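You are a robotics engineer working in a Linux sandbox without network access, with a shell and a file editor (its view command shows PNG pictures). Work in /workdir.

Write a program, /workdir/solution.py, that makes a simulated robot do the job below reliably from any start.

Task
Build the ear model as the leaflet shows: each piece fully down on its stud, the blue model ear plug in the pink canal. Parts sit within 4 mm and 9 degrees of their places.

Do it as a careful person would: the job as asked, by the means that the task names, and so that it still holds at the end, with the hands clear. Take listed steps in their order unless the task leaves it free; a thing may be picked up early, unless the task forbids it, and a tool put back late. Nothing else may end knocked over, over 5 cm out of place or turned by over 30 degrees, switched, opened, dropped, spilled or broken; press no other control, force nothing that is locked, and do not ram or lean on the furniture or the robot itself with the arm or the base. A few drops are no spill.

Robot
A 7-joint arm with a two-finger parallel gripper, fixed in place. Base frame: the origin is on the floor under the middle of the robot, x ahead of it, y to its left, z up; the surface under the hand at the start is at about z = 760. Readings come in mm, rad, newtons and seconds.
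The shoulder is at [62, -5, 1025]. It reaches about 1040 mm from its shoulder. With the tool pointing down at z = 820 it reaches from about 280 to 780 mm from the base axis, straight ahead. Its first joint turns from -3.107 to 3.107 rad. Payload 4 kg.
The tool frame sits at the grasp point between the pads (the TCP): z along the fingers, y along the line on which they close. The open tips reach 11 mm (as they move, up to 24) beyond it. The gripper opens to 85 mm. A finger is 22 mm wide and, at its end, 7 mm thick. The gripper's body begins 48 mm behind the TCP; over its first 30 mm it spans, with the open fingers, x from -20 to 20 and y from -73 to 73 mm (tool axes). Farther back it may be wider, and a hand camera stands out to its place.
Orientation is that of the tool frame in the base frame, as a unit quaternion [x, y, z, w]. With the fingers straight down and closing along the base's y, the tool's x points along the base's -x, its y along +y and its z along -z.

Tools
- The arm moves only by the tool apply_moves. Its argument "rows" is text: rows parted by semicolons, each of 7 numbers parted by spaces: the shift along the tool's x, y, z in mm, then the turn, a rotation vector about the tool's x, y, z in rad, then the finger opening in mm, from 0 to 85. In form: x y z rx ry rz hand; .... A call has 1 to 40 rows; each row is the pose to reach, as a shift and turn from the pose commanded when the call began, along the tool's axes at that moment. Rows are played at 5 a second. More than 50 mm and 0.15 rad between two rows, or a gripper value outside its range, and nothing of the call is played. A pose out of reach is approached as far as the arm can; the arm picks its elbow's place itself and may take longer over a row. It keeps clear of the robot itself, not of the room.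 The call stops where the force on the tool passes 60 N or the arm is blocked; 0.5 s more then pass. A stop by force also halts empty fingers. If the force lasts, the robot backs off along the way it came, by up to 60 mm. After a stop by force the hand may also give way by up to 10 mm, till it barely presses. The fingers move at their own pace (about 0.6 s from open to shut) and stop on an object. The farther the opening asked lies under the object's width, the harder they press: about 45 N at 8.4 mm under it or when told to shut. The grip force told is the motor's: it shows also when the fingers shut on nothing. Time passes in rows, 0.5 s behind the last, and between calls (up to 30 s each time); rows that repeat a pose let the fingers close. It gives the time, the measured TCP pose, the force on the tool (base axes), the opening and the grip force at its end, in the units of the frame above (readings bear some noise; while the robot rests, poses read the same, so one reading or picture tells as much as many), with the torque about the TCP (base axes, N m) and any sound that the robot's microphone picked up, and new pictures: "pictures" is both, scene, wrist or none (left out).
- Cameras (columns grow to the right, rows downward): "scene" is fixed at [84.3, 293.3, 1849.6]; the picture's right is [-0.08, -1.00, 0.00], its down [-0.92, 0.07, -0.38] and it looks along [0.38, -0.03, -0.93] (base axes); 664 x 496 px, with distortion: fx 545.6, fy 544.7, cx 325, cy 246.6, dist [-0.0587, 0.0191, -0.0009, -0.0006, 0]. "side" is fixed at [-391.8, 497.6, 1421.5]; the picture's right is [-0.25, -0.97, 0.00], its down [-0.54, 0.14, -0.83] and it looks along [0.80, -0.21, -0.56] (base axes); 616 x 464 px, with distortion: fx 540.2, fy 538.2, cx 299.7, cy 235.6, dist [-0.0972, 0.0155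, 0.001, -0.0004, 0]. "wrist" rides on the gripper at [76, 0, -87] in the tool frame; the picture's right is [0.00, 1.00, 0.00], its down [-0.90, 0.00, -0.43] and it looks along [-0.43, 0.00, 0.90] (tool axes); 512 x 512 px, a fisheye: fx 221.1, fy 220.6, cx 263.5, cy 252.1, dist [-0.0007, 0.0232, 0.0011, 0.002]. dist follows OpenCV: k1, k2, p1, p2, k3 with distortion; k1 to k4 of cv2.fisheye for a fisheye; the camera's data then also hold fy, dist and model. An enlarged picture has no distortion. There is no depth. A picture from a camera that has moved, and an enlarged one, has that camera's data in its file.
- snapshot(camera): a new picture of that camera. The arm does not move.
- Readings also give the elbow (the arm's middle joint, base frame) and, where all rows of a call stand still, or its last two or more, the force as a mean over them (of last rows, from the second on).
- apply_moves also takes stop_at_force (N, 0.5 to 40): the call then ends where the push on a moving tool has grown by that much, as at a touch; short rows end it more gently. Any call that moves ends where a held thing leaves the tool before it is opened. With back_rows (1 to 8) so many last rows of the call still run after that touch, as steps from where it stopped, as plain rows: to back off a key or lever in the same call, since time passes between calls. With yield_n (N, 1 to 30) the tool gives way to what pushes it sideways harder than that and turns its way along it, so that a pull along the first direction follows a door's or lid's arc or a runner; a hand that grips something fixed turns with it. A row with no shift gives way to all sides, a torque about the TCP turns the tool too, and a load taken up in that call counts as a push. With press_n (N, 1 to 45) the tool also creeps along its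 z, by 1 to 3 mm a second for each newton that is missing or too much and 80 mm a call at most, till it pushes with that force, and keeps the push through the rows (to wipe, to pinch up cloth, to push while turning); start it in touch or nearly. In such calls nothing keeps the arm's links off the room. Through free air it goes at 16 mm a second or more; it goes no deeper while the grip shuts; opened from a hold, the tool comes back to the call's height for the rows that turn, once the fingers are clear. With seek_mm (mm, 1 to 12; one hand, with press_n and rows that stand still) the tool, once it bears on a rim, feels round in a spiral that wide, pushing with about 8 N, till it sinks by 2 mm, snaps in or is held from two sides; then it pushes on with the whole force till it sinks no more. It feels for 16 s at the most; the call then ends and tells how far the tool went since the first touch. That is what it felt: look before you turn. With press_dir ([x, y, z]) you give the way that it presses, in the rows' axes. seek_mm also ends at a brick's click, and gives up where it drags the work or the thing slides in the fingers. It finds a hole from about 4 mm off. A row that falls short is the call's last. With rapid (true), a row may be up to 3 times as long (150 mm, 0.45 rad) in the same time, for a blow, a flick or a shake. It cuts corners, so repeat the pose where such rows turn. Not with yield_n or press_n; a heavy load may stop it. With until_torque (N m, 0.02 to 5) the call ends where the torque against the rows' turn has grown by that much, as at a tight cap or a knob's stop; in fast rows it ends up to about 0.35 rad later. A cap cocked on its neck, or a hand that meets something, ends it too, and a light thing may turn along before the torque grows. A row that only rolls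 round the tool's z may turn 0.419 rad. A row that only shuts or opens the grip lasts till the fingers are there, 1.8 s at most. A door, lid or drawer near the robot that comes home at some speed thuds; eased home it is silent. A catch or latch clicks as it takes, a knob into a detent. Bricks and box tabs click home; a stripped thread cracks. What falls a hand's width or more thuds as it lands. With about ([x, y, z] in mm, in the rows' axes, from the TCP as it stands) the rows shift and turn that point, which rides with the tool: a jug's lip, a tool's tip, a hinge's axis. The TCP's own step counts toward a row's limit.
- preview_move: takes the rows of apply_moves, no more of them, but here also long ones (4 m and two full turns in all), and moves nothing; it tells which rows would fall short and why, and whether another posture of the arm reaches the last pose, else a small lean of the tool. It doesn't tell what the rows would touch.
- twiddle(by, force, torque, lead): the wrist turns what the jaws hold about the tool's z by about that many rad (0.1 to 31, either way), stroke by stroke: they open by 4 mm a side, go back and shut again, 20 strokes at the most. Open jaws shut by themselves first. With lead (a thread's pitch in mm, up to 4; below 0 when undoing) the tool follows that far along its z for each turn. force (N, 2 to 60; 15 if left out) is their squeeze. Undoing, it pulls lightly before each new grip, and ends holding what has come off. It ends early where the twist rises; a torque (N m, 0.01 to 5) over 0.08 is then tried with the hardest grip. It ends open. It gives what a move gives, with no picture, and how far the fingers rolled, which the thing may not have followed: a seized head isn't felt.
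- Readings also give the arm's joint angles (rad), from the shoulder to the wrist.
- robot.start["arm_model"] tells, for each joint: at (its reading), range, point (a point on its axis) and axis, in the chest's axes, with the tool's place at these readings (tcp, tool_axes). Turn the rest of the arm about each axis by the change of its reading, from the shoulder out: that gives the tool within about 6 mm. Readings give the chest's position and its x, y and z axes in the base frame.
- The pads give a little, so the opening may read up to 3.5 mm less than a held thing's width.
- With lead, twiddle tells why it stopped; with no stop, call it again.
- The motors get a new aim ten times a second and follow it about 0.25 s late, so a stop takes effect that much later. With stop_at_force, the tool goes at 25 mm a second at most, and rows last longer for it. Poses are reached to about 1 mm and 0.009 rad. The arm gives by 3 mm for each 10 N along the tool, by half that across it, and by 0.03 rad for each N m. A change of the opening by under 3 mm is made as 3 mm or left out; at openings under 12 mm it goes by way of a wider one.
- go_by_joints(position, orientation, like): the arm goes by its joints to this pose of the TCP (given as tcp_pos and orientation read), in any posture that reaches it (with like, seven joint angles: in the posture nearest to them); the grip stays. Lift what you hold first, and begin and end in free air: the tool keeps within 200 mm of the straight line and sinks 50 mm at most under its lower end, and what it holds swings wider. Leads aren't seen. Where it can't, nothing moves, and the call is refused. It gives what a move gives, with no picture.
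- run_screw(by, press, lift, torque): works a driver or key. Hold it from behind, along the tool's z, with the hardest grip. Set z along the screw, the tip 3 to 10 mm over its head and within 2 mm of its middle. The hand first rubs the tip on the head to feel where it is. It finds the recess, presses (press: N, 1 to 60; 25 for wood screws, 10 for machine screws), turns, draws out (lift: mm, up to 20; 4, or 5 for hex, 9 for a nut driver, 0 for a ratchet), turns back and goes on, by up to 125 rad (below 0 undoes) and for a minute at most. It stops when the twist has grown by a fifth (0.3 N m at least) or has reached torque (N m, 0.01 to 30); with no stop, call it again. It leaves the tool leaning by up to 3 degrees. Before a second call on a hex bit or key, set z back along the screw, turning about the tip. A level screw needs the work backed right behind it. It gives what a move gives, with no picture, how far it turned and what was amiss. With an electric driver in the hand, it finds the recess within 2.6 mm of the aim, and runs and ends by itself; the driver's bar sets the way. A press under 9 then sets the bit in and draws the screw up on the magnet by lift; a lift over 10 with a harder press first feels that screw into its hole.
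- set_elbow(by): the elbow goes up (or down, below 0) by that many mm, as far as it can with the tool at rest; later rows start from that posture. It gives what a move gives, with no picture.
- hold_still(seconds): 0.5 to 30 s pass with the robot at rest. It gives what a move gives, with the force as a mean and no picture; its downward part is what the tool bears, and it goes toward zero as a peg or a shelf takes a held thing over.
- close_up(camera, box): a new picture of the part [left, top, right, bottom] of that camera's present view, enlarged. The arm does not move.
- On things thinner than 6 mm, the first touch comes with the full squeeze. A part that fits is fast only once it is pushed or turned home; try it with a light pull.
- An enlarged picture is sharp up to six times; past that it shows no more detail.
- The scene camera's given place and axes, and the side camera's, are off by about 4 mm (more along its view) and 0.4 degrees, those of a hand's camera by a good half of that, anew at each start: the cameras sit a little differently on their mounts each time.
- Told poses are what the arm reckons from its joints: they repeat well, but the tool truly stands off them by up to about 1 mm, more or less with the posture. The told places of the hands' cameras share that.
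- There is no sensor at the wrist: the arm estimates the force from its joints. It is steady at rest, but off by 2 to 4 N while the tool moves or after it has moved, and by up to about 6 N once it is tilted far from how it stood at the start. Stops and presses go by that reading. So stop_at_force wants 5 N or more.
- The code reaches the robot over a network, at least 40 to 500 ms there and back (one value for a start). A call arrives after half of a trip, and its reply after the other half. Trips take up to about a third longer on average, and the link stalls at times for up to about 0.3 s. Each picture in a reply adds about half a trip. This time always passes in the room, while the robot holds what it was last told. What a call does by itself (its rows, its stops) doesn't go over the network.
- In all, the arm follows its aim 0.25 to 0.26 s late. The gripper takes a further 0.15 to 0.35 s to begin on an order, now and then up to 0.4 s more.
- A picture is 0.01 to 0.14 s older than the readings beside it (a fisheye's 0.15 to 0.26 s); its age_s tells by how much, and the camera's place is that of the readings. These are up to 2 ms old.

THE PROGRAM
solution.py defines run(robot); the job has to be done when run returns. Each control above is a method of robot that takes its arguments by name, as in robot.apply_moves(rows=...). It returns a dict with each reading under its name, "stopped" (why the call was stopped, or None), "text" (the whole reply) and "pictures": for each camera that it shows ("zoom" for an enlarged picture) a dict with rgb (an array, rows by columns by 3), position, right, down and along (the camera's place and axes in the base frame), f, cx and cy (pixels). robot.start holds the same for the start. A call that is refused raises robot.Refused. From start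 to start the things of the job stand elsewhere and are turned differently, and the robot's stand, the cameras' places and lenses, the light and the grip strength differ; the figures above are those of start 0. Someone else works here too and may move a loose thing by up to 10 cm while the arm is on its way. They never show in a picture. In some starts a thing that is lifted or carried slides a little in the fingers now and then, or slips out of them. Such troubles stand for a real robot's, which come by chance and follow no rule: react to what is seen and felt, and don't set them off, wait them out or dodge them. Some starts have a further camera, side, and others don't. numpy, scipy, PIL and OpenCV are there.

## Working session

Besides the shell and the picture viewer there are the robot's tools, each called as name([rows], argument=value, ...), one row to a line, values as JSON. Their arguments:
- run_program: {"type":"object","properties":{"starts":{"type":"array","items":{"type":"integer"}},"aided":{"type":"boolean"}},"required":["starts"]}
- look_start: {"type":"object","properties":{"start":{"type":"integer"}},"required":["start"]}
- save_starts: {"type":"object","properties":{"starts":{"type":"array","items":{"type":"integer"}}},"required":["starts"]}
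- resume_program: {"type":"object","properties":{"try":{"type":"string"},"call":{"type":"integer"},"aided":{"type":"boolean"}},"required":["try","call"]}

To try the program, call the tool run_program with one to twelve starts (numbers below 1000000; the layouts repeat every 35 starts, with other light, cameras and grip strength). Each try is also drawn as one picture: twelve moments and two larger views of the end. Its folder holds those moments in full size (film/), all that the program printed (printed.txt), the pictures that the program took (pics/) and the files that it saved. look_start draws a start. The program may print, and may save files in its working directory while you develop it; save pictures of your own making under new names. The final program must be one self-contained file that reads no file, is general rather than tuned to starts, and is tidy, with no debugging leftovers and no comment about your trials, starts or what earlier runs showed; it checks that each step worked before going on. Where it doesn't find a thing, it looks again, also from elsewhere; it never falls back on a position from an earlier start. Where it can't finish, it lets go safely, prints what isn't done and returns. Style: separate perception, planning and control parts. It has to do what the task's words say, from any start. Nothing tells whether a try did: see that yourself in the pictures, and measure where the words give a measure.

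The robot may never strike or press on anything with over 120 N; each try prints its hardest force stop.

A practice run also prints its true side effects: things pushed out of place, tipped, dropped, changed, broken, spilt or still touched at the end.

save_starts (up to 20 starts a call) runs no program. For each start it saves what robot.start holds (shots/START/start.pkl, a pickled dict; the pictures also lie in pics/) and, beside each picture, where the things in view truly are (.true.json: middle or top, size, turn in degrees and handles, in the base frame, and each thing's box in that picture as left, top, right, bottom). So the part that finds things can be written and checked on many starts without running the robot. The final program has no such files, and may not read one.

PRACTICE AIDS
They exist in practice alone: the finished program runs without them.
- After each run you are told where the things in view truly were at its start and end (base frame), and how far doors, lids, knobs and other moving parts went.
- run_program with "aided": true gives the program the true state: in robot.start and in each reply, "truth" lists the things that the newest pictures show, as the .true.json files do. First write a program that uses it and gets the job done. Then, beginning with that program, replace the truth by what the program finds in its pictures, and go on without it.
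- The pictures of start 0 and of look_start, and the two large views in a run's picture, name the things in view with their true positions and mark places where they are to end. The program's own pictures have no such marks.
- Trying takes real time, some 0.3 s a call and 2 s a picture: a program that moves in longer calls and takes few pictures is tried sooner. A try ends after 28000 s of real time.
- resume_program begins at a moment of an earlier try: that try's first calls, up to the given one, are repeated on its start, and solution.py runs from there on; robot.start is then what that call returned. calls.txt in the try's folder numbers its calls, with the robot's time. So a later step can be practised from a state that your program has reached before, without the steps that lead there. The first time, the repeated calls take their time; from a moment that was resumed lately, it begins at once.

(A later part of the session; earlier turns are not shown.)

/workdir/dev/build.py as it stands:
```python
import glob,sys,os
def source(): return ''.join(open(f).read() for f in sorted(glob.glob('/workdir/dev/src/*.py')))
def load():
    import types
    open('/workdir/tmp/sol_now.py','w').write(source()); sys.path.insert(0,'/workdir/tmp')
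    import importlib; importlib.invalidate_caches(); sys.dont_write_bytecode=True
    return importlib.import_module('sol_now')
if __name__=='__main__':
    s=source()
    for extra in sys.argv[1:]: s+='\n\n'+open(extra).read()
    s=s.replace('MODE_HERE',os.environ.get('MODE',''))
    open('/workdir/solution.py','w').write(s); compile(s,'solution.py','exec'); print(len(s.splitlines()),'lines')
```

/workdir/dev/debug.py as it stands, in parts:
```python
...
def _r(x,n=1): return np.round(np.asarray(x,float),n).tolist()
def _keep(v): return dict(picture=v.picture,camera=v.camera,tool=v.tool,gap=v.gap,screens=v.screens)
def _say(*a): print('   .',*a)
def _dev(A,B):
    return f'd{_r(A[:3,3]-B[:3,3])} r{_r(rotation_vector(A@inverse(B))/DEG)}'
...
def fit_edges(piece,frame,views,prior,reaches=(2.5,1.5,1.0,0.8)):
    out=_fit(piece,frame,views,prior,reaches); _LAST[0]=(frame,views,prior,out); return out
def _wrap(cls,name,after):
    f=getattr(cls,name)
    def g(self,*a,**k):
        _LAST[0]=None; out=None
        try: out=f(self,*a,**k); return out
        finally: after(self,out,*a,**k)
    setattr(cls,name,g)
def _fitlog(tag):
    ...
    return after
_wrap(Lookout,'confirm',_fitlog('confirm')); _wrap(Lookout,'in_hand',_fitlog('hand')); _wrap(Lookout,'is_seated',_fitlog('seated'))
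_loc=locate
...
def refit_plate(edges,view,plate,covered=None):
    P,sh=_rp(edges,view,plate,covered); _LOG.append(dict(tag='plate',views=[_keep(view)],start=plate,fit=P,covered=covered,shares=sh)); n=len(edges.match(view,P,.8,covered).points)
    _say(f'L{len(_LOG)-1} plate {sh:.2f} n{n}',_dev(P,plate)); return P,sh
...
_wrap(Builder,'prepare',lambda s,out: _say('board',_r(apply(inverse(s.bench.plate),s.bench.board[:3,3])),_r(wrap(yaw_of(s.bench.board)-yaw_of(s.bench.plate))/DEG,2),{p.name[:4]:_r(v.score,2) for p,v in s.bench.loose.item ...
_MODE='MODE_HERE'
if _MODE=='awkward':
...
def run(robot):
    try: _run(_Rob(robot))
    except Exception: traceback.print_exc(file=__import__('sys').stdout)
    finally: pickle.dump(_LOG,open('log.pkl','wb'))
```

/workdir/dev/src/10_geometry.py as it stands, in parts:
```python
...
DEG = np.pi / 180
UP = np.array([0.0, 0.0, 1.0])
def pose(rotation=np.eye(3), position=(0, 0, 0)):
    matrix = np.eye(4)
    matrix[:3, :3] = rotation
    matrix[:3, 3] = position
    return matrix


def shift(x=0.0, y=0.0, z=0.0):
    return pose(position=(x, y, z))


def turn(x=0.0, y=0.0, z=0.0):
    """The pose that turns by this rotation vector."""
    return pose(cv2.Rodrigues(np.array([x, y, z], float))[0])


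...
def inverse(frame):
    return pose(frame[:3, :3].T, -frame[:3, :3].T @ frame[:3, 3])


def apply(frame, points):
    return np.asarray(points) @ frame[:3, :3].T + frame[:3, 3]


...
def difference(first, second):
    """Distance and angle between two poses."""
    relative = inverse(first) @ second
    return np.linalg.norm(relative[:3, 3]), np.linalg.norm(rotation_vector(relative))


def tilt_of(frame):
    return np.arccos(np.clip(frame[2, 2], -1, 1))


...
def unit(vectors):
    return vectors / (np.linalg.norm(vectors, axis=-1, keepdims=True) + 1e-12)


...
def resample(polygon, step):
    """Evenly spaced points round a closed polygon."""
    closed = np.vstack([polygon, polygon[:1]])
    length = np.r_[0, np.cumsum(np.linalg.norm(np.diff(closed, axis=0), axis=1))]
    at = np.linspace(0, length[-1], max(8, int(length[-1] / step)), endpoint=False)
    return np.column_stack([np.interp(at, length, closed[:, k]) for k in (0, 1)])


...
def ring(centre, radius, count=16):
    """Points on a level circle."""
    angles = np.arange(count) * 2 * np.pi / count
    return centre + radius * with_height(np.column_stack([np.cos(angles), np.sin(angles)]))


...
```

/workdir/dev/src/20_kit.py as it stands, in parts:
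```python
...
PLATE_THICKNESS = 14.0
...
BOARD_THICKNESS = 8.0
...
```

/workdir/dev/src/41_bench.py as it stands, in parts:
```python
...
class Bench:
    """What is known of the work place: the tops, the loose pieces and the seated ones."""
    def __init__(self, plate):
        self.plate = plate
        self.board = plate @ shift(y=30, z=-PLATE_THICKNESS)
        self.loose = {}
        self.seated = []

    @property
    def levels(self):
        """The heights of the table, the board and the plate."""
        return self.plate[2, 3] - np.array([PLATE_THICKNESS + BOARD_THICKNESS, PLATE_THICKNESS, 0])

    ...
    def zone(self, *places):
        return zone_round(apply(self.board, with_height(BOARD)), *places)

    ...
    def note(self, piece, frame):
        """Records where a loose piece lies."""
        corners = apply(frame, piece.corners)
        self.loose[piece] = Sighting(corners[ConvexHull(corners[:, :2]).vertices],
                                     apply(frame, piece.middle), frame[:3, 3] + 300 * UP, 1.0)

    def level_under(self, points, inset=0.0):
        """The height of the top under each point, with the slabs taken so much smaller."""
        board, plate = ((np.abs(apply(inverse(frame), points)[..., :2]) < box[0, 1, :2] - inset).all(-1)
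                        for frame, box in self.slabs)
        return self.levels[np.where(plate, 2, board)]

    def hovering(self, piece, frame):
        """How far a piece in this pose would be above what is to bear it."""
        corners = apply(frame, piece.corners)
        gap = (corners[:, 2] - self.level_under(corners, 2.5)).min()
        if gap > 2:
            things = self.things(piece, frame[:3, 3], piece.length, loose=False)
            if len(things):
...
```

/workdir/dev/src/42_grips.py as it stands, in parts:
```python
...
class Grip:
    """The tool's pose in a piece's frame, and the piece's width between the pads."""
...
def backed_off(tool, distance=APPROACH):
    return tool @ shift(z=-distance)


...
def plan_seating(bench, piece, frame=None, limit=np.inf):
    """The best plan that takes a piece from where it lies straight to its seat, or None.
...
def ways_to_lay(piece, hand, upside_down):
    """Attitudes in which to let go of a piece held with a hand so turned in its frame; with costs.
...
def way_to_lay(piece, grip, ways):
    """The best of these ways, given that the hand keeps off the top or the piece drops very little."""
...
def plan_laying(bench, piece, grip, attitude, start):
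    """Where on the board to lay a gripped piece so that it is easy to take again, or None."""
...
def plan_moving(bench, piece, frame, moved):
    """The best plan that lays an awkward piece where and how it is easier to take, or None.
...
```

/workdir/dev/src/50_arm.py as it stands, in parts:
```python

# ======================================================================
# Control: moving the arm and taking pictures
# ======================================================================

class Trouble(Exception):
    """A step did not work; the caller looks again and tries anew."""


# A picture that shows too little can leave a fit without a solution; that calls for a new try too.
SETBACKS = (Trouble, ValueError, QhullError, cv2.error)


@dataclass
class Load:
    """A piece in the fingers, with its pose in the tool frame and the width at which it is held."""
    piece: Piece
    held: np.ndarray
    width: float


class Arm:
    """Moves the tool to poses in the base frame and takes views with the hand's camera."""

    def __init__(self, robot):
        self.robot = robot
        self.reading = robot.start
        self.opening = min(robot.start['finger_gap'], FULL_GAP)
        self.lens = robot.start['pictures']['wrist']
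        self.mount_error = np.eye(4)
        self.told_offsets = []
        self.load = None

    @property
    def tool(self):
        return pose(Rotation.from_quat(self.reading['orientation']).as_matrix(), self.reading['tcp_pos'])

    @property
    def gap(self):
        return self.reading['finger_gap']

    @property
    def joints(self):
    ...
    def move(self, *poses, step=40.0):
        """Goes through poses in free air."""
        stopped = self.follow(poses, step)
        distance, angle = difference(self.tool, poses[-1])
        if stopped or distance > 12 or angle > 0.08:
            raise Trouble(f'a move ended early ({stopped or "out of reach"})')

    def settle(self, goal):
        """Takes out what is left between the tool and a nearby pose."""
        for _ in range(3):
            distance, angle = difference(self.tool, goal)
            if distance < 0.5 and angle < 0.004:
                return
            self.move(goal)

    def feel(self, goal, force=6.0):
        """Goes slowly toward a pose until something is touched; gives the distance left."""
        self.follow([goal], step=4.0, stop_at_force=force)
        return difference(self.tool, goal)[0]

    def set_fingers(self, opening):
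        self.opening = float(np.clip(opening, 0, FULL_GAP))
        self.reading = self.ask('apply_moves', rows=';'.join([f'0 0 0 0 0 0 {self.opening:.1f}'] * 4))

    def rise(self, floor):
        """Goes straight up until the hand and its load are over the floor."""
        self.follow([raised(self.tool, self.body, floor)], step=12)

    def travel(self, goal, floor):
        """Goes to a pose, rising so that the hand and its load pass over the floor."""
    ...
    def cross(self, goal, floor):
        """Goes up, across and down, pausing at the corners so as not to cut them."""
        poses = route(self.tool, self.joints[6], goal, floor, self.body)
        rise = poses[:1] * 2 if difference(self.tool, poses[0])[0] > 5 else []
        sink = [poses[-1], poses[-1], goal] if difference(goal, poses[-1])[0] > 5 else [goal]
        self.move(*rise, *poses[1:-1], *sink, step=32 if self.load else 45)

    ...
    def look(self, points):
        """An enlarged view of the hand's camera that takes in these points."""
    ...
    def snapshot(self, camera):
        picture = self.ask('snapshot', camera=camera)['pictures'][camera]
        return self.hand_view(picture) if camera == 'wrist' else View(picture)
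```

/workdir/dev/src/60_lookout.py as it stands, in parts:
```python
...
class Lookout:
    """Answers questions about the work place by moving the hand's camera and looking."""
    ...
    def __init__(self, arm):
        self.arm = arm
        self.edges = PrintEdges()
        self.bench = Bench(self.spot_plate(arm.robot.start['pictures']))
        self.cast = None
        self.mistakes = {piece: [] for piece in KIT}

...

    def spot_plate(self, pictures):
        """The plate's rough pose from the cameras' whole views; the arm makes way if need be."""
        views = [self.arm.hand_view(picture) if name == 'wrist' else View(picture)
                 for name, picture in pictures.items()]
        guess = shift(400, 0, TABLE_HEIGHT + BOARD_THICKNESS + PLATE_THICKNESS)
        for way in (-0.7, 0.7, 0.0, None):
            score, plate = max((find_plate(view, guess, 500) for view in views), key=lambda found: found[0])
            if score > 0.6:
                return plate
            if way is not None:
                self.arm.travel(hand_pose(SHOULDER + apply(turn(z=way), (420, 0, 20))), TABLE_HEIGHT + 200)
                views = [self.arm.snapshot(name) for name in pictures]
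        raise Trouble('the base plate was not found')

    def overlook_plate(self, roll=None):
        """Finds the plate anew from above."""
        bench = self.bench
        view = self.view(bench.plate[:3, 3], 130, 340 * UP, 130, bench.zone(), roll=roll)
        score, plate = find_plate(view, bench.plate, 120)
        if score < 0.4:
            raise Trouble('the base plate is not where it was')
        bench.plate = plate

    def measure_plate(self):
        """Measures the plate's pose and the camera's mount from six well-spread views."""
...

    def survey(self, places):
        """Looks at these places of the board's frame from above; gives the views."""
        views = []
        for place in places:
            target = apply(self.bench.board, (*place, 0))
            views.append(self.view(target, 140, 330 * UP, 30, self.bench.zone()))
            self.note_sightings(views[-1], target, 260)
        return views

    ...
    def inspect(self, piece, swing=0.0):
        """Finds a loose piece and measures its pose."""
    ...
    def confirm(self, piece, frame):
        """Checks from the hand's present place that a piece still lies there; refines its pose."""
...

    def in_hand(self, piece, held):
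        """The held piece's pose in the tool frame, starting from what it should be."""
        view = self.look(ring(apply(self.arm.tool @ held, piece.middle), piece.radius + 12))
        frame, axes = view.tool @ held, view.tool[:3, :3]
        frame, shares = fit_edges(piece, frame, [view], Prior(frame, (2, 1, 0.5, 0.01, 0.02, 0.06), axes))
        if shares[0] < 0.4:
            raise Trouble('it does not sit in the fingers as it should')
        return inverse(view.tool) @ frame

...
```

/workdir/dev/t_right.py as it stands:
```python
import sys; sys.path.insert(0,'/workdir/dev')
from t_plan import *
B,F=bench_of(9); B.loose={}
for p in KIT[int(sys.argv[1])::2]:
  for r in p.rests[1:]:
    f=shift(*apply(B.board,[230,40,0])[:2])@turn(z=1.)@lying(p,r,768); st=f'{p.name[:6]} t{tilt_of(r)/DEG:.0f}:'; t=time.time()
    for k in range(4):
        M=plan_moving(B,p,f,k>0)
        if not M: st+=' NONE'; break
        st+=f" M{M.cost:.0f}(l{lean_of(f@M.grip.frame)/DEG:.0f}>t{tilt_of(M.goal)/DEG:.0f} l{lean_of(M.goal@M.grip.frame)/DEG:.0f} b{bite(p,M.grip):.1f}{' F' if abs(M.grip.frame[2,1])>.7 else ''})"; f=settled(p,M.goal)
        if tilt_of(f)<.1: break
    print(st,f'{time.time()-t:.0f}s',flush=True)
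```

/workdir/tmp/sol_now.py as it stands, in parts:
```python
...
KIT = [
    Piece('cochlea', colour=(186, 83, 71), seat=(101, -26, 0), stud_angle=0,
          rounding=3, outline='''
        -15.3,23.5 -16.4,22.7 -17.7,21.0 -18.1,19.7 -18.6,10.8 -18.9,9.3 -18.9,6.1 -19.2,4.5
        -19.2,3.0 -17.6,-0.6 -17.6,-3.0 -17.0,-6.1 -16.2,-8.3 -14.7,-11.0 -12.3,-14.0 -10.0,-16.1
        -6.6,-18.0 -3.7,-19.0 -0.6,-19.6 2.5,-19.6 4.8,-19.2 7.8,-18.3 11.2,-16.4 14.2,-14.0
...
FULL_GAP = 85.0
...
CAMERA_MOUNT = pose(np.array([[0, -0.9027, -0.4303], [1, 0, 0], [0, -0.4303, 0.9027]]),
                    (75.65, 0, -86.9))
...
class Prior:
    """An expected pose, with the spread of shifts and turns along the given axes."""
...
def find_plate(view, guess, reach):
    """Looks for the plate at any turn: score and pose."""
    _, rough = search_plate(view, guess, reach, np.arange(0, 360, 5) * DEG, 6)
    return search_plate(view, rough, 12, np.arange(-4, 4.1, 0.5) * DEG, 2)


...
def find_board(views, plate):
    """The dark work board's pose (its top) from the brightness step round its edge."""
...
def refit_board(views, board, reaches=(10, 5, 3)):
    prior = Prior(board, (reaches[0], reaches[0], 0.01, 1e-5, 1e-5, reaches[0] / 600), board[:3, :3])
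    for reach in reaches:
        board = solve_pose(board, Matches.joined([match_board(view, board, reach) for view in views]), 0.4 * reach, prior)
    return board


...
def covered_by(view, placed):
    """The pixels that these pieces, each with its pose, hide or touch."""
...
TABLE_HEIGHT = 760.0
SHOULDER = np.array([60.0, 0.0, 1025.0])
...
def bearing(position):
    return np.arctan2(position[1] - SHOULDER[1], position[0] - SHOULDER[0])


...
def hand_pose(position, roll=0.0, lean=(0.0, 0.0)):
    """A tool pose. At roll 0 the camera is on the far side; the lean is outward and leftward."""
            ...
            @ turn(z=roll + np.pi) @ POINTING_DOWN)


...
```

```bash
cd /workdir && python - <<'EOF'
def sub(path, old, new):
    s=open(path).read(); assert s.count(old)==1,(path,old,s.count(old)); open(path,'w').write(s.replace(old,new))
L='dev/src/60_lookout.py'
sub(L,'''        self.bench = Bench(self.spot_plate(arm.robot.start['pictures']))
''','''        self.bench = Bench(shift(400, 0, TABLE_HEIGHT + BOARD_THICKNESS + PLATE_THICKNESS))
''')
s=open(L).read()
a=s.index('    def spot_plate'); b=s.index('    def overlook_plate')
s=s[:a]+'''    def spot_plate(self):
        """Finds the plate roughly in the cameras' whole views; the arm makes way if need be."""
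        arm = self.arm
        for way in (None, -0.7, 0.7, 0.0):
            if way is not None:
                arm.travel(hand_pose(SHOULDER + apply(turn(z=way), (420, 0, 20))), TABLE_HEIGHT + 200)
            score, plate = max((find_plate(arm.snapshot(camera), self.bench.plate, 500) for camera in arm.cameras),
                               key=lambda found: found[0])
            if score > 0.6:
                self.bench.start_from(plate)
                return
        raise Trouble('the base plate was not found')

'''+s[b:]
a=s.index('    def in_hand')
s=s[:a]+'''    def in_hand(self):
        """The load's pose in the tool frame, and the share of its outline that fits."""
        piece, held = self.arm.load.piece, self.arm.load.held
        view = self.look(ring(apply(self.arm.tool @ held, piece.middle), piece.radius + 12))
        frame, axes = view.tool @ held, view.tool[:3, :3]
        frame, shares = fit_edges(piece, frame, [view], Prior(frame, (2, 1, 0.5, 0.01, 0.02, 0.06), axes))
        return inverse(view.tool) @ frame, shares[0]

    def plate_in(self, view):
        """The plate's pose as a view shows it, or None. The bench follows a plate that has shifted."""
        bench, load = self.bench, self.arm.load
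        view.screens = []
        covered = covered_by(view, bench.placed + ([(load.piece, view.tool @ load.held)] if load else []))
        plate, share = refit_plate(self.edges, view, bench.plate, covered)
        if share < 0.3:
            return None
        distance, angle = difference(plate, bench.plate)
        if distance > 1.5 or angle > 0.6 * DEG:
            bench.plate = plate
        return plate

    def plate_under(self, piece):
        """The plate's pose as seen from where the hand now holds a piece over its seat."""
        plate = self.plate_in(self.look(ring(self.bench.seat(piece)[:3, 3], 95)))
        if plate is None:
            raise Trouble('the base plate is not where it was')
        return plate

    def check_plate(self):
        """Makes sure of the plate's place; finds it anew if it was moved."""
        if self.plate_in(self.view(self.bench.plate[:3, 3], 110, 230 * UP, 10, self.bench.zone())) is None:
            self.overlook_plate()
            self.plate_in(self.view(self.bench.plate[:3, 3], 110, 230 * UP, 10, self.bench.zone()))

    def is_seated(self, piece, views):
        """Whether the views show a piece in its seat."""
        seat = self.bench.seat(piece)
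        prior = Prior(seat, (2, 2, 3, 0.05, 0.05, 0.05), np.eye(3))
        frame, shares = fit_edges(piece, seat, views, prior, (3.5, 2.0, 1.2, 0.8))
        return shares.mean() > 0.5 and self.bench.in_seat(piece, frame)

    def check_seat(self, piece):
        """Looks at a piece's seat from two opposite sides; if in doubt, from the two others."""
        place = apply(self.bench.seat(piece), piece.middle)
        aside = 75 * unit((self.arm.tool @ CAMERA_MOUNT)[:3, 3] * (1, 1, 0) - place * (1, 1, 0))
        return any(self.is_seated(piece, [self.view(place, piece.radius + 4, way * side + 165 * UP, 14) for way in (1, -1)])
                   for side in (aside, np.cross(UP, aside)))
'''
open(L,'w').write(s)
sub(L,"bench.plate, 120)\n        if score < 0.4:","bench.plate, 120)\n        if score < 0.3:")
B='dev/src/41_bench.py'
sub(B,'''        self.plate = plate
        self.board = plate @ shift(y=30, z=-PLATE_THICKNESS)
        self.loose = {}
        self.seated = []
''','''        self.plate = self.board = None
        self.loose = {}
        self.seated = []
        self.start_from(plate)

    def start_from(self, plate):
        """Takes a rough pose of the plate, and guesses the board's from it."""
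        self.plate, self.board = plate, plate @ shift(y=30, z=-PLATE_THICKNESS)
''')
sub(B,'''    @property
    def placed(self):''','''    def in_seat(self, piece, frame):
        """Whether a piece in this pose is fully down on its stud."""
        seat = self.seat(piece)
        off = apply(frame, piece.middle) - apply(seat, piece.middle)
        return np.linalg.norm(off[:2]) < 2.8 and off[2] < 2.5 and difference(frame, seat)[1] < 7 * DEG

    @property
    def placed(self):''')
sub('dev/src/50_arm.py',"        self.lens = robot.start['pictures']['wrist']\n","        self.cameras = list(robot.start['pictures'])\n        self.lens = robot.start['pictures']['wrist']\n")
open('dev/src/70_job.py','w').write('''

# ======================================================================
# The job
# ======================================================================

class Builder:
    """Takes the pieces one by one to their seats, checking each step."""
    ATTEMPTS = 16
    ROUNDS = 4
    HOVER = 32.0
    SQUEEZE = 12.0

    def __init__(self, arm):
        self.arm = arm
        self.lookout = Lookout(arm)
        self.bench = self.lookout.bench

    def prepare(self):
        """Measures the plate and the board, and notes where the pieces lie."""
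        for _ in range(self.ROUNDS):
            try:
                self.arm.set_fingers(FULL_GAP)
                self.lookout.spot_plate()
                self.lookout.measure_plate()
                self.lookout.measure_board()
                return
            except SETBACKS as trouble:
                print(f'looking round: {trouble}')
                self.arm.rise(TABLE_HEIGHT + 200)
        raise Trouble('the work place could not be measured')

    def build(self):
        """Mounts the pieces in the leaflet's order; then looks the model over and mends it."""
        for _ in range(self.ROUNDS):
            for piece in KIT:
                if piece not in self.bench.seated:
                    self.mount(piece)
            self.review()
            if len(self.bench.seated) == len(KIT):
                return

    def review(self):
        """Looks at every seat again; a piece that has come off counts as loose."""
        self.lookout.check_plate()
        for piece in sorted(KIT, key=lambda piece: piece.seat[0, 3]):
            if not self.lookout.check_seat(piece):
                print(f'{piece.name}: it is no longer seen in its seat')
                self.bench.note(piece, self.bench.seat(piece))

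    def mount(self, piece):
        """Works on a piece until it is seen in its seat."""
        moved, setbacks = False, 0
        for _ in range(self.ATTEMPTS):
            try:
                frame = self.lookout.inspect(piece, 0.5 * (-1) ** setbacks * (setbacks > 0))
                if self.bench.in_seat(piece, frame) or self.try_seating(piece, frame, moved):
                    self.bench.note_seated(piece)
                    print(f'{piece.name}: seated')
                    return
                moved |= self.make_easier(piece, frame, moved)
            except SETBACKS as trouble:
                print(f'{piece.name}: {trouble}')
                setbacks += 1
                self.recover()
        raise Trouble(f'the {piece.name} could not be seated')

    def try_seating(self, piece, frame, moved):
        """Takes a piece straight to its seat, if it lies well enough for that."""
        limit = plan_seating(self.bench, piece).cost + (8 if moved else 2.5)
        plan = plan_seating(self.bench, piece, frame, limit) if tilt_of(frame) < 1 * DEG else None
        if plan:
            self.take(piece, frame, plan)
            self.seat(piece, plan)
        return plan is not None

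    def make_easier(self, piece, frame, moved):
        """Lays a piece on the board, or else its nearest neighbour; tells whether it was the piece."""
        plan = plan_moving(self.bench, piece, frame, moved)
        other = piece if plan else self.bench.neighbour(piece, 50)
        if other and other is not piece:
            frame = self.lookout.inspect(other)
            plan = plan_moving(self.bench, other, frame, False)
        if not plan:
            raise Trouble('there is no way to grip it')
        self.take(other, frame, plan)
        self.lay(plan)
        print(f'{other.name}: laid on the board for a better grip')
        return other is piece

    def carry(self, frame):
        """Travels until the load has this pose."""
        self.arm.travel(frame @ inverse(self.arm.load.held), self.bench.floor)
        self.check_hold()

    def check_hold(self):
        if not self.arm.holding:
            raise Trouble('it slipped out of the fingers')

    def take(self, piece, frame, plan):
        """Grips a lying piece and lifts it."""
        arm, grip = self.arm, plan.grip
        arm.travel(backed_off(frame @ grip.frame), self.bench.floor)
        arm.set_fingers(plan.opening)
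        frame = self.lookout.confirm(piece, frame)
        tool = frame @ grip.frame
        arm.settle(backed_off(tool))
        if arm.feel(tool) > 2.5:
            arm.move(backed_off(tool))
            raise Trouble('the fingers met something on their way down')
        arm.set_fingers(grip.width - self.SQUEEZE)
        if not -4.5 < arm.gap - grip.width < 2.5:
            self.let_go(plan.opening)
            raise Trouble('the fingers did not close on it as planned')
        held = inverse(arm.tool) @ frame
        held[1, 3] = inverse(grip.frame)[1, 3]
        arm.load = Load(piece, held, grip.width)
        arm.move(shift(z=10) @ arm.tool, shift(z=50) @ arm.tool, step=12)
        self.check_hold()

    def let_go(self, opening):
        """Opens the fingers and draws them clear."""
        arm = self.arm
        arm.set_fingers(opening)
        arm.load = None
        arm.move(backed_off(arm.tool, 12), backed_off(arm.tool), step=10)
        arm.set_fingers(FULL_GAP)

    def lay(self, plan):
        """Lays the load down on the board."""
        load = self.arm.load
        self.carry(shift(z=self.HOVER) @ plan.goal)
        self.arm.feel(shift(z=-5) @ plan.goal @ inverse(load.held))
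        self.bench.note(load.piece, plan.goal)
        self.let_go(plan.release)

    def measure_load(self, least):
        """Updates the load's pose from a picture if that is clear; below the least it is amiss."""
        held, share = self.lookout.in_hand()
        if share < least:
            raise Trouble('it does not sit in the fingers as it should')
        if share > 0.7 or least > 0.35:
            self.arm.load.held = held

    def seat(self, piece, plan):
        """Sets the load on its stud, lets go, and looks whether it sits."""
        arm, bench = self.arm, self.bench
        self.measure_load(0.4)
        self.carry(shift(z=self.HOVER) @ bench.seat(piece))
        for _ in range(3):
            self.measure_load(0.3)
            goal = self.lookout.plate_under(piece) @ piece.seat @ inverse(arm.load.held)
            arm.settle(shift(z=self.HOVER) @ goal)
            if arm.feel(shift(z=10) @ goal) < 2:
                arm.settle(shift(z=10) @ goal)
                arm.feel(shift(z=-5) @ goal)
            self.check_hold()
            if (inverse(goal) @ arm.tool)[2, 3] > -2.5:
                break
            arm.move(shift(z=self.HOVER) @ goal, step=12)
        else:
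            raise Trouble('it does not go down on its stud')
        bench.note(piece, bench.seat(piece))
        self.let_go(plan.release)
        if not self.lookout.check_seat(piece):
            raise Trouble('it is not seen in its seat')

    def recover(self):
        """Gets the hand empty, open and clear after a step that went wrong."""
        arm, bench = self.arm, self.bench
        for _ in range(self.ROUNDS):
            try:
                if arm.load and not arm.holding:
                    frame = arm.tool @ arm.load.held
                    bench.note(arm.load.piece, shift(z=bench.levels[1] - frame[2, 3]) @ frame)
                    arm.load = None
                arm.rise(bench.floor)
                if not arm.load:
                    arm.set_fingers(FULL_GAP)
                self.lookout.check_plate()
                if arm.load:
                    self.put_back()
                return
            except SETBACKS as trouble:
                print(f'getting clear: {trouble}')
        raise Trouble('the hand could not get clear')

    def put_back(self):
        """Lays the load down on the board without a plan for it."""
        load = self.arm.load
        grip = Grip(inverse(load.held), load.width, 0)
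        _, attitude = way_to_lay(load.piece, grip, ways_to_lay(load.piece, grip.frame, True))
        if attitude is None:
            attitude = pose((self.arm.tool @ load.held)[:3, :3])
        plan = plan_laying(self.bench, load.piece, grip, attitude, self.arm.tool)
        if not plan:
            raise Trouble('there is no room on the board')
        self.lay(plan)

    def finish(self):
        """Leaves the hand empty and well above the model."""
        arm, bench = self.arm, self.bench
        if arm.load and arm.holding:
            arm.feel(shift(z=bench.levels[0] - (arm.tool @ arm.load.held)[2, 3] - 10) @ arm.tool)
            self.let_go(arm.load.width + 10)
        arm.rise(bench.floor)
        arm.travel(hand_pose(SHOULDER + apply(turn(z=bearing(arm.tool[:3, 3])), (400, 0, 0))), bench.floor)


def run(robot):
    builder = Builder(Arm(robot))
    for steps in ((builder.prepare, builder.build), (builder.finish,)):
        try:
            for step in steps:
                step()
        except SETBACKS as trouble:
            print(f'stopped: {trouble}')
    missing = [piece.name for piece in KIT if piece not in builder.bench.seated]
    print('not seated: ' + ', '.join(missing) if missing else 'the ear model is built')
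''')
sub(L,'''    def survey(self, places):''','''    def measure_board(self):
        """Measures the board's pose, in views that also show the pieces round it."""
        views = self.survey(self.NEAR_PLACES)
        for view in views:
            view.screens = []
        self.bench.board = refit_board(views, find_board(views, self.bench.plate))

    def survey(self, places):''')
sub(B,'''                                     apply(frame, piece.middle), frame[:3, 3] + 300 * UP, 1.0)
''','''                                     apply(frame, piece.middle), frame[:3, 3] + 300 * UP, 1.0)
        self.seated = [other for other in self.seated if other is not piece]

    def note_seated(self, piece):
        self.loose.pop(piece, None)
        self.seated.append(piece)

    def neighbour(self, piece, within):
        """The loose piece nearest to a loose piece, or None if none is within this distance."""
        rim = cKDTree(resample(self.loose[piece].rim[:, :2], 3))
        gaps = {other: rim.query(resample(sighting.rim[:, :2], 3))[0].min()
                for other, sighting in self.loose.items() if other is not piece}
        return min((other for other in gaps if gaps[other] < within), key=gaps.get, default=None)
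''')
# debug hooks
D='dev/debug.py'
sub(D,"_wrap(Lookout,'in_hand',_fitlog('hand'));","_wrap(Lookout,'in_hand',lambda s,out: _fitlog('hand')(s,out,s.arm.load.piece));")
EOF
cat dev/debug.py | sed -n 1,5p; python dev/build.py dev/debug.py; python dev/t_right.py 0 > tmp/r0.txt & cd /workdir; sleep 3; python dev/t_right.py 1 > tmp/r1.txt; wait; cat tmp/r0.txt tmp/r1.txt
```

```text
# ---- development hooks, never part of the final program
import pickle, time, traceback, os
_TR={}; _LOG=[]; _T0=time.time(); _CUR=[None]
def _r(x,n=1): return np.round(np.asarray(x,float),n).tolist()
def _keep(v): return dict(picture=v.picture,camera=v.camera,tool=v.tool,gap=v.gap,screens=v.screens)
2426 lines
cochle t156: M11(l48>t48 l60 b9.4) 2s
cochle t90: M6(l24>t12 l54 b5.9) 2s
cochle t90: M5(l30>t16 l44 b8.9) 1s
cochle t90: M9(l21>t16 l56 b5.7) 2s
cochle t90: M5(l30>t16 l44 b8.5) 1s
throat t178: M17(l31>t92 l58 b8.7) M16(l13>t36 l54 b3.5 F) 4s
throat t162: M19(l29>t92 l58 b7.5) M20(l16>t36 l54 b3.2 F) 3s
throat t132: M28(l40>t92 l58 b2.8) M18(l16>t36 l54 b3.2 F) 3s
throat t90: M15(l19>t32 l58 b3.9 F) 1s
throat t90: M16(l28>t32 l58 b3.9 F) 1s
stirru t177: M14(l27>t92 l58 b6.7) M14(l3>t32 l58 b1.3) 4s
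stirru t90: M14(l3>t32 l58 b1.3) 2s
stirru t90: M13(l1>t32 l58 b2.1) 2s
stirru t90: M6(l30>t12 l48 b3.6) 2s
hammer t156: M14(l26>t84 l48 b3.9) M14(l36>t20 l34 b1.0) 3s
hammer t130: M13(l13>t84 l36 b4.0) M14(l30>t28 l32 b1.1) 3s
hammer t153: M14(l28>t84 l42 b4.2) M15(l2>t28 l62 b1.8) 3s
hammer t90: M15(l2>t28 l62 b1.8) 2s
hammer t90: M14(l42>t16 l32 b1.0) 1s
hammer t174: M16(l26>t92 l58 b9.9) M18(l19>t36 l54 b4.6 F) 4s
narrow t180: M15(l30>t92 l58 b7.7) M8(l30>t12 l48 b4.9) 3s
narrow t90: M8(l50>t8 l34 b10.3) 1s
narrow t90: M8(l30>t16 l44 b5.9) 2s
narrow t90: M8(l14>t32 l46 b8.8) 1s
narrow t90: M8(l24>t12 l54 b4.6) 1s
outer  t180: M14(l42>t88 l50 b10.8) M15(l1>t36 l54 b5.5 F) 2s
outer  t94: M15(l5>t32 l58 b11.0 F) 1s
outer  t90: M15(l1>t36 l54 b5.5 F) 1s
balanc t177: M15(l34>t92 l52 b7.6) M7(l42>t0 l48 b5.6) 4s
balanc t90: M7(l31>t8 l52 b8.0) 2s
balanc t90: M6(l30>t12 l48 b8.9) 1s
balanc t90: M9(l32>t12 l48 b4.8) 3s
balanc t90: M7(l31>t8 l52 b7.3) 2s
nerve t104: M9(l27>t28 l62 b7.9) 1s
nerve t126: M13(l12>t84 l30 b3.7) M12(l38>t16 l38 b2.0) 6s
nerve t124: M13(l34>t36 l60 b3.2) 2s
nerve t177: M15(l33>t92 l52 b5.2) M12(l38>t16 l38 b2.0) 3s
nerve t90: M13(l17>t32 l46 b2.4) 2s
nerve t90: M11(l30>t20 l40 b2.5) 2s
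anvil  t175: M15(l26>t92 l58 b7.0) M12(l0>t32 l58 b2.5) 4s
anvil  t121: M12(l10>t84 l30 b4.3) M11(l24>t28 l38 b1.9) 3s
anvil  t90: M12(l0>t32 l58 b2.5) 1s
anvil  t90: M11(l24>t28 l38 b1.9) 2s
anvil  t90: M11(l40>t12 l42 b4.4) 2s
anvil  t90: M13(l12>t32 l46 b1.9) 2s
eardru t169: M14(l37>t84 l48 b4.0) M8(l30>t24 l36 b2.6) 2s
eardru t173: M16(l29>t92 l52 b3.9) M9(l36>t16 l38 b2.3) 3s
eardru t90: M9(l30>t20 l40 b2.7) 1s
eardru t90: M8(l30>t24 l36 b2.6) 1s
wide c t179: M14(l36>t92 l52 b10.4) M4(l42>t12 l36 b10.4) 4s
wide c t90: M6(l12>t32 l46 b11.0) 2s
wide c t90: M4(l30>t12 l48 b11.0) 1s
wide c t90: M4(l42>t12 l36 b10.9) 1s
wide c t90: M4(l24>t16 l50 b11.0) 1s
model  t179: M15(l29>t92 l58 b7.5) M8(l42>t16 l32 b4.0) 4s
model  t122: M11(l26>t36 l60 b3.5) 2s
model  t90: M9(l13>t32 l46 b4.3) 1s
model  t90: M8(l18>t24 l48 b3.5) 1s
```

```bash
cd /workdir && python - <<'EOF'
def sub(path, old, new):
    s=open(path).read(); assert s.count(old)==1,(path,old,s.count(old)); open(path,'w').write(s.replace(old,new))
D='dev/debug.py'
sub(D,"def _say(*a): print('   .',*a)\n","""_F=[]; _print=print
def _say(*a): _F.append('   . '+' '.join(map(str,a)))
def print(*a,**k):
    t=' '.join(map(str,a)); _F.append(t)
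    e=__import__('sys').exc_info()[1]
    if e is not None and not isinstance(e,Trouble): _F.append(traceback.format_exc()); _print(type(e))
    if not t.endswith(': seated') and 'laid on' not in t: _print(t[:110])
""")
sub(D,"    except Exception: traceback.print_exc(file=__import__('sys').stdout)\n    finally: pickle.dump(_LOG,open('log.pkl','wb'))","    except Exception: _print(traceback.format_exc())\n    finally: pickle.dump(_LOG,open('log.pkl','wb')); open('dbg.txt','w').write('\\n'.join(_F)+'\\n')")
s=open(D).read()
s=s.replace("_MODE='MODE_HERE'","""_wrap(Builder,'lay',lambda s,out,pl: _say(f'#{s.arm.robot.n} lay at',_r(pl.goal[:3,3],0),f'tilt {tilt_of(pl.goal)/DEG:.0f}'))
_MODE='MODE_HERE'""")
open(D,'w').write(s)
EOF
python dev/build.py dev/debug.py; df -h /workdir | tail -1; du -sh runs
```

```text
2433 lines
/dev/vda        252G  2.7G   79G   4% /
1.1G	runs
```

run_program(starts=[100,101,102,103,104,105], aided=true)

```text
start 100: the program ran to its end; ended at 1029 s after 618 calls; force stops 0; side effects: none; picture: runs/016_start100/film.png
truly, at the start (base frame, mm): ear model base middle [340.0, -220.0, 778.0], turned -90.0 degrees; outer ear middle [433.0, 0.0, 779.0], turned -84.0 degrees; wide canal piece middle [306.0, -19.0, 777.0], turned -160.0 degrees; narrow canal piece middle [402.0, -615.0, 769.0], turned -81.0 degrees; eardrum middle [463.0, -224.0, 776.0], turned -41.0 degrees; hammer bone middle [512.0, 74.0, 777.0], turned 22.0 degrees; anvil bone middle [346.0, -559.0, 776.0], turned -176.0 degrees; stirrup bone middle [505.0, -297.0, 776.0], turned 83.0 degrees; balance organ middle [231.0, -554.0, 778.0], turned -74.0 degrees; cochlea middle [316.0, -488.0, 780.0], turned 101.0 degrees; nerve middle [388.0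, 187.0, 769.0], turned 2.0 degrees; throat tube middle [511.0, -389.0, 777.0], turned -176.0 degrees; model ear plug middle [285.0, 114.0, 777.0], turned -176.0 degrees; walnut work board middle [380.0, -220.0, 764.0], turned -90.0 degrees
truly, at the end (base frame, mm): ear model base middle [340.0, -220.0, 778.0], turned -90.0 degrees; outer ear middle [342.0, -97.0, 793.0], turned -90.0 degrees; wide canal piece middle [340.0, -154.0, 791.0], turned 90.0 degrees; narrow canal piece middle [340.0, -200.0, 791.0], turned -90.0 degrees; eardrum middle [342.0, -220.0, 790.0], turned -90.0 degrees; hammer bone middle [362.0, -234.0, 791.0], turned -90.0 degrees; anvil bone middle [363.0, -262.0, 791.0], turned -90.0 degrees; stirrup bone middle [348.0, -275.0, 790.0], turned -90.0 degrees; balance organ middle [376.0, -312.0, 792.0], turned -90.0 degrees; cochlea middle [316.0, -321.0, 794.0], turned -90.0 degrees; nerve middle [343.0, -346.0, 791.0], turned -90.0 degrees; throat tube middle [293.0, -273.0, 791.0], turned -90.0 degrees; model ear plug middle [340.0, -152.0, 802.0], turned -90.0 degrees; walnut work board middle [380.0, -220.0, 764.0], turned -90.0 degrees
truly, parts that move: right mouse button slides from 0 (shut) to 1 (open) mm: -0 at the start, -0 to -0 on the way, -0 at the end; camera swivel arm turns from -90 (shut) to 90 (open) degrees: -0 at the start, -0 to -0 on the way, -0 at the end; left mouse button slides from 0 (shut) to 1 (open) mm: -0 at the start, -0 to -0 on the way, -0 at the end; ear plug case lid turns from 0 (shut) to 170 (open) degrees: 26 at the start, 26 to 26 on the way, 26 at the end
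stirrup bone: it no longer lies where it did
the ear model is built

start 101: the program ran to its end; ended at 1062 s after 619 calls; force stops 0; side effects: none; picture: runs/016_start101/film.png
truly, at the start (base frame, mm): ear model base middle [340.0, -170.0, 778.0], turned -90.0 degrees; outer ear middle [516.0, 29.0, 779.0], turned 128.0 degrees; wide canal piece middle [378.0, 56.0, 777.0], turned 160.0 degrees; narrow canal piece middle [555.0, -374.0, 769.0], turned 28.0 degrees; eardrum middle [524.0, -139.0, 776.0], turned -4.0 degrees; hammer bone middle [502.0, 136.0, 777.0], turned -57.0 degrees; anvil bone middle [558.0, -487.0, 769.0], turned 14.0 degrees; stirrup bone middle [523.0, -262.0, 776.0], turned -136.0 degrees; balance organ middle [417.0, -556.0, 770.0], turned 157.0 degrees; cochlea middle [409.0, -438.0, 780.0], turned 66.0 degrees; nerve middle [382.0, 119.0, 777.0], turned -179.0 degrees; throat tube middle [324.0, -414.0, 777.0], turned -106.0 degrees; model ear plug middle [271.0, 229.0, 769.0], turned -60.0 degrees; walnut work board middle [380.0, -170.0, 764.0], turned -90.0 degrees
truly, at the end (base frame, mm): ear model base middle [340.0, -170.0, 778.0], turned -90.0 degrees; outer ear middle [342.0, -48.0, 793.0], turned -90.0 degrees; wide canal piece middle [340.0, -104.0, 791.0], turned -90.0 degrees; narrow canal piece middle [340.0, -150.0, 791.0], turned -90.0 degrees; eardrum middle [342.0, -170.0, 790.0], turned -90.0 degrees; hammer bone middle [362.0, -185.0, 791.0], turned -90.0 degrees; anvil bone middle [364.0, -212.0, 791.0], turned -90.0 degrees; stirrup bone middle [348.0, -225.0, 790.0], turned -90.0 degrees; balance organ middle [376.0, -263.0, 792.0], turned -90.0 degrees; cochlea middle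 [316.0, -271.0, 794.0], turned -91.0 degrees; nerve middle [344.0, -296.0, 791.0], turned -90.0 degrees; throat tube middle [293.0, -223.0, 791.0], turned -90.0 degrees; model ear plug middle [340.0, -102.0, 802.0], turned -90.0 degrees; walnut work board middle [380.0, -170.0, 764.0], turned -90.0 degrees
truly, parts that move: right mouse button slides from 0 (shut) to 1 (open) mm: -0 at the start, -0 to -0 on the way, -0 at the end; camera swivel arm turns from -90 (shut) to 90 (open) degrees: -0 at the start, -0 to -0 on the way, -0 at the end; left mouse button slides from 0 (shut) to 1 (open) mm: -0 at the start, -0 to -0 on the way, -0 at the end; mouse wheel turns from 0 (shut) to 360 (open) degrees: -0 at the start, -0 to -0 on the way, -0 at the end; ear plug case lid turns from 0 (shut) to 170 (open) degrees: 26 at the start, 26 to 26 on the way, 26 at the end
the ear model is built

start 102: the program ran to its end; ended at 1338 s after 646 calls; force stops 0; side effects: none; picture: runs/016_start102/film.png
truly, at the start (base frame, mm): ear model base middle [390.0, -120.0, 778.0], turned -90.0 degrees; outer ear middle [483.0, 100.0, 779.0], turned -84.0 degrees; wide canal piece middle [368.0, 98.0, 777.0], turned 0.0 degrees; narrow canal piece middle [284.0, -349.0, 777.0], turned 97.0 degrees; eardrum middle [536.0, -2.0, 776.0], turned -135.0 degrees; hammer bone middle [379.0, 170.0, 777.0], turned 155.0 degrees; anvil bone middle [453.0, -535.0, 769.0], turned 128.0 degrees; stirrup bone middle [544.0, -199.0, 776.0], turned 19.0 degrees; balance organ middle [435.0, -403.0, 778.0], turned 166.0 degrees; cochlea middle [334.0, -530.0, 772.0], turned -85.0 degrees; nerve middle [622.0, 238.0, 769.0], turned -136.0 degrees; throat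 tube middle [583.0, -481.0, 774.0], turned -33.0 degrees; model ear plug middle [317.0, 211.0, 777.0], turned -135.0 degrees; walnut work board middle [430.0, -120.0, 764.0], turned -90.0 degrees
truly, at the end (base frame, mm): ear model base middle [391.0, -120.0, 778.0], turned -90.0 degrees; outer ear middle [393.0, 3.0, 793.0], turned -90.0 degrees; wide canal piece middle [390.0, -53.0, 791.0], turned -90.0 degrees; narrow canal piece middle [390.0, -100.0, 791.0], turned -89.0 degrees; eardrum middle [392.0, -120.0, 790.0], turned -90.0 degrees; hammer bone middle [412.0, -134.0, 791.0], turned -90.0 degrees; anvil bone middle [414.0, -161.0, 791.0], turned -90.0 degrees; stirrup bone middle [398.0, -175.0, 790.0], turned -90.0 degrees; balance organ middle [426.0, -212.0, 792.0], turned -90.0 degrees; cochlea middle [367.0, -221.0, 794.0], turned -90.0 degrees; nerve middle [394.0, -246.0, 791.0], turned -90.0 degrees; throat tube middle [343.0, -172.0, 791.0], turned -90.0 degrees; model ear plug middle [390.0, -52.0, 802.0], turned -90.0 degrees; walnut work board middle [430.0, -120.0, 764.0], turned -90.0 degrees
truly, parts that move: right mouse button slides from 0 (shut) to 1 (open) mm: -0 at the start, -0 to -0 on the way, -0 at the end; mouse wheel turns from 0 (shut) to 360 (open) degrees: -0 at the start, -0 to -0 on the way, -0 at the end; left mouse button slides from 0 (shut) to 1 (open) mm: -0 at the start, -0 to -0 on the way, -0 at the end; camera swivel arm turns from -90 (shut) to 90 (open) degrees: -0 at the start, -0 to -0 on the way, -0 at the end
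balance organ: it is not clear how it lies
the ear model is built

start 103: the program ran to its end; ended at 1080 s after 648 calls; force stops 0; side effects: none; picture: runs/016_start103/film.png
truly, at the start (base frame, mm): ear model base middle [413.0, 223.0, 778.0], turned -45.0 degrees; outer ear middle [453.0, 430.0, 779.0], turned 164.0 degrees; wide canal piece middle [244.0, 362.0, 777.0], turned 45.0 degrees; narrow canal piece middle [508.0, 36.0, 777.0], turned -139.0 degrees; eardrum middle [553.0, 333.0, 776.0], turned -94.0 degrees; hammer bone middle [299.0, 524.0, 777.0], turned 14.0 degrees; anvil bone middle [562.0, -12.0, 777.0], turned -168.0 degrees; stirrup bone middle [383.0, 64.0, 768.0], turned 103.0 degrees; balance organ middle [642.0, 140.0, 778.0], turned -170.0 degrees; cochlea middle [720.0, 204.0, 777.0], turned -170.0 degrees; nerve middle [153.0, 504.0, 769.0], turned -43.0 degrees; throat tube middle [678.0, -32.0, 769.0], turned 114.0 degrees; model ear plug middle [365.0, 608.0, 769.0], turned 143.0 degrees; walnut work board middle [441.0, 251.0, 764.0], turned -45.0 degrees; demonstration ear block middle [163.0, 706.0, 781.0], turned -45.0 degrees; ear model leaflet middle [651.0, 554.0, 893.0], turned -43.0 degrees
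truly, at the end (base frame, mm): ear model base middle [413.0, 223.0, 778.0], turned -45.0 degrees; outer ear middle [328.0, 311.0, 793.0], turned -45.0 degrees; wide canal piece middle [366.0, 270.0, 791.0], turned -45.0 degrees; narrow canal piece middle [399.0, 237.0, 791.0], turned -45.0 degrees; eardrum middle [414.0, 224.0, 790.0], turned -45.0 degrees; hammer bone middle [438.0, 229.0, 791.0], turned -45.0 degrees; anvil bone middle [460.0, 210.0, 791.0], turned -45.0 degrees; stirrup bone middle [458.0, 190.0, 790.0], turned -46.0 degrees; balance organ middle [504.0, 182.0, 792.0], turned -45.0 degrees; cochlea middle [467.0, 135.0, 794.0], turned -45.0 degrees; nerve middle [505.0, 136.0, 791.0], turned -45.0 degrees; throat tube middle [417.0, 152.0, 791.0], turned -45.0 degrees; model ear plug middle [365.0, 271.0, 802.0], turned -45.0 degrees; walnut work board middle [441.0, 251.0, 764.0], turned -45.0 degrees
truly, parts that move: right mouse button slides from 0 (shut) to 1 (open) mm: -0 at the start, -0 to -0 on the way, -0 at the end; mouse wheel turns from 0 (shut) to 360 (open) degrees: -0 at the start, -0 to -0 on the way, -0 at the end; camera swivel arm turns from -90 (shut) to 90 (open) degrees: -0 at the start, -0 to -0 on the way, -0 at the end; ear plug case lid turns from 0 (shut) to 170 (open) degrees: 26 at the start, 26 to 26 on the way, 26 at the end
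the ear model is built

start 104: the program ran to its end; ended at 976 s after 568 calls; force stops 0; side effects: none; picture: runs/016_start104/film.png
truly, at the start (base frame, mm): ear model base middle [396.0, 226.0, 778.0], turned -45.0 degrees; outer ear middle [394.0, 464.0, 779.0], turned -64.0 degrees; wide canal piece middle [246.0, 412.0, 777.0], turned -62.0 degrees; narrow canal piece middle [538.0, 61.0, 777.0], turned 37.0 degrees; eardrum middle [470.0, 362.0, 776.0], turned 163.0 degrees; hammer bone middle [198.0, 600.0, 769.0], turned 23.0 degrees; anvil bone middle [609.0, 118.0, 777.0], turned -147.0 degrees; stirrup bone middle [528.0, 314.0, 776.0], turned -13.0 degrees; balance organ middle [659.0, 212.0, 778.0], turned -36.0 degrees; cochlea middle [546.0, -75.0, 780.0], turned -16.0 degrees; nerve middle [67.0, 446.0, 769.0], turned 92.0 degrees; throat tube middle [705.0, -69.0, 769.0], turned -11.0 degrees; model ear plug middle [144.0, 389.0, 777.0], turned 7.0 degrees; walnut work board middle [424.0, 255.0, 764.0], turned -45.0 degrees
truly, at the end (base frame, mm): ear model base middle [396.0, 226.0, 778.0], turned -45.0 degrees; outer ear middle [310.0, 314.0, 793.0], turned -45.0 degrees; wide canal piece middle [349.0, 273.0, 791.0], turned -45.0 degrees; narrow canal piece middle [382.0, 240.0, 791.0], turned -45.0 degrees; eardrum middle [397.0, 228.0, 790.0], turned -46.0 degrees; hammer bone middle [422.0, 232.0, 791.0], turned -45.0 degrees; anvil bone middle [442.0, 214.0, 791.0], turned -45.0 degrees; stirrup bone middle [440.0, 193.0, 790.0], turned -45.0 degrees; balance organ middle [487.0, 186.0, 792.0], turned -45.0 degrees; cochlea middle [451.0, 138.0, 794.0], turned -45.0 degrees; nerve middle [487.0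, 139.0, 791.0], turned -45.0 degrees; throat tube middle [400.0, 156.0, 791.0], turned -45.0 degrees; model ear plug middle [348.0, 275.0, 802.0], turned -45.0 degrees; walnut work board middle [424.0, 255.0, 764.0], turned -45.0 degrees
truly, parts that move: right mouse button slides from 0 (shut) to 1 (open) mm: -0 at the start, -0 to -0 on the way, -0 at the end; camera swivel arm turns from -90 (shut) to 90 (open) degrees: -0 at the start, -0 to -0 on the way, -0 at the end; left mouse button slides from 0 (shut) to 1 (open) mm: -0 at the start, -0 to -0 on the way, -0 at the end
the ear model is built

start 105: the program ran to its end; ended at 1230 s after 644 calls; force stops 0; side effects: none; picture: runs/016_start105/film.png
truly, at the start (base frame, mm): ear model base middle [396.0, 226.0, 778.0], turned -45.0 degrees; outer ear middle [387.0, 469.0, 779.0], turned -76.0 degrees; wide canal piece middle [275.0, 419.0, 777.0], turned -70.0 degrees; narrow canal piece middle [756.0, 27.0, 769.0], turned 162.0 degrees; eardrum middle [454.0, 393.0, 776.0], turned -174.0 degrees; hammer bone middle [312.0, 594.0, 774.0], turned 154.0 degrees; anvil bone middle [610.0, -111.0, 769.0], turned 33.0 degrees; stirrup bone middle [531.0, 315.0, 776.0], turned 126.0 degrees; balance organ middle [685.0, 203.0, 778.0], turned 141.0 degrees; cochlea middle [692.0, -64.0, 772.0], turned -135.0 degrees; nerve middle [215.0, 616.0, 769.0], turned -102.0 degrees; throat tube middle [523.0, -72.0, 774.0], turned -23.0 degrees; model ear plug middle [210.0, 488.0, 777.0], turned 132.0 degrees; walnut work board middle [424.0, 255.0, 764.0], turned -45.0 degrees; ear model leaflet middle [596.0, 583.0, 893.0], turned -43.0 degrees
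truly, at the end (base frame, mm): ear model base middle [396.0, 226.0, 778.0], turned -45.0 degrees; outer ear middle [311.0, 314.0, 793.0], turned -45.0 degrees; wide canal piece middle [350.0, 273.0, 791.0], turned -45.0 degrees; narrow canal piece middle [382.0, 240.0, 791.0], turned -44.0 degrees; eardrum middle [397.0, 227.0, 790.0], turned -45.0 degrees; hammer bone middle [422.0, 232.0, 791.0], turned -45.0 degrees; anvil bone middle [443.0, 214.0, 791.0], turned -45.0 degrees; stirrup bone middle [441.0, 193.0, 790.0], turned -46.0 degrees; balance organ middle [487.0, 186.0, 792.0], turned -45.0 degrees; cochlea middle [451.0, 138.0, 794.0], turned -45.0 degrees; nerve middle [488.0, 139.0, 791.0], turned -45.0 degrees; throat tube middle [400.0, 156.0, 791.0], turned -45.0 degrees; model ear plug middle [348.0, 275.0, 802.0], turned -45.0 degrees; walnut work board middle [424.0, 255.0, 764.0], turned -45.0 degrees
truly, parts that move: camera swivel arm turns from -90 (shut) to 90 (open) degrees: -0 at the start, -0 to -0 on the way, -0 at the end; right mouse button slides from 0 (shut) to 1 (open) mm: -0 at the start, -0 to -0 on the way, -0 at the end; left mouse button slides from 0 (shut) to 1 (open) mm: -0 at the start, -0 to -0 on the way, -0 at the end
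cochlea: it is not clear how it lies
the ear model is built
```

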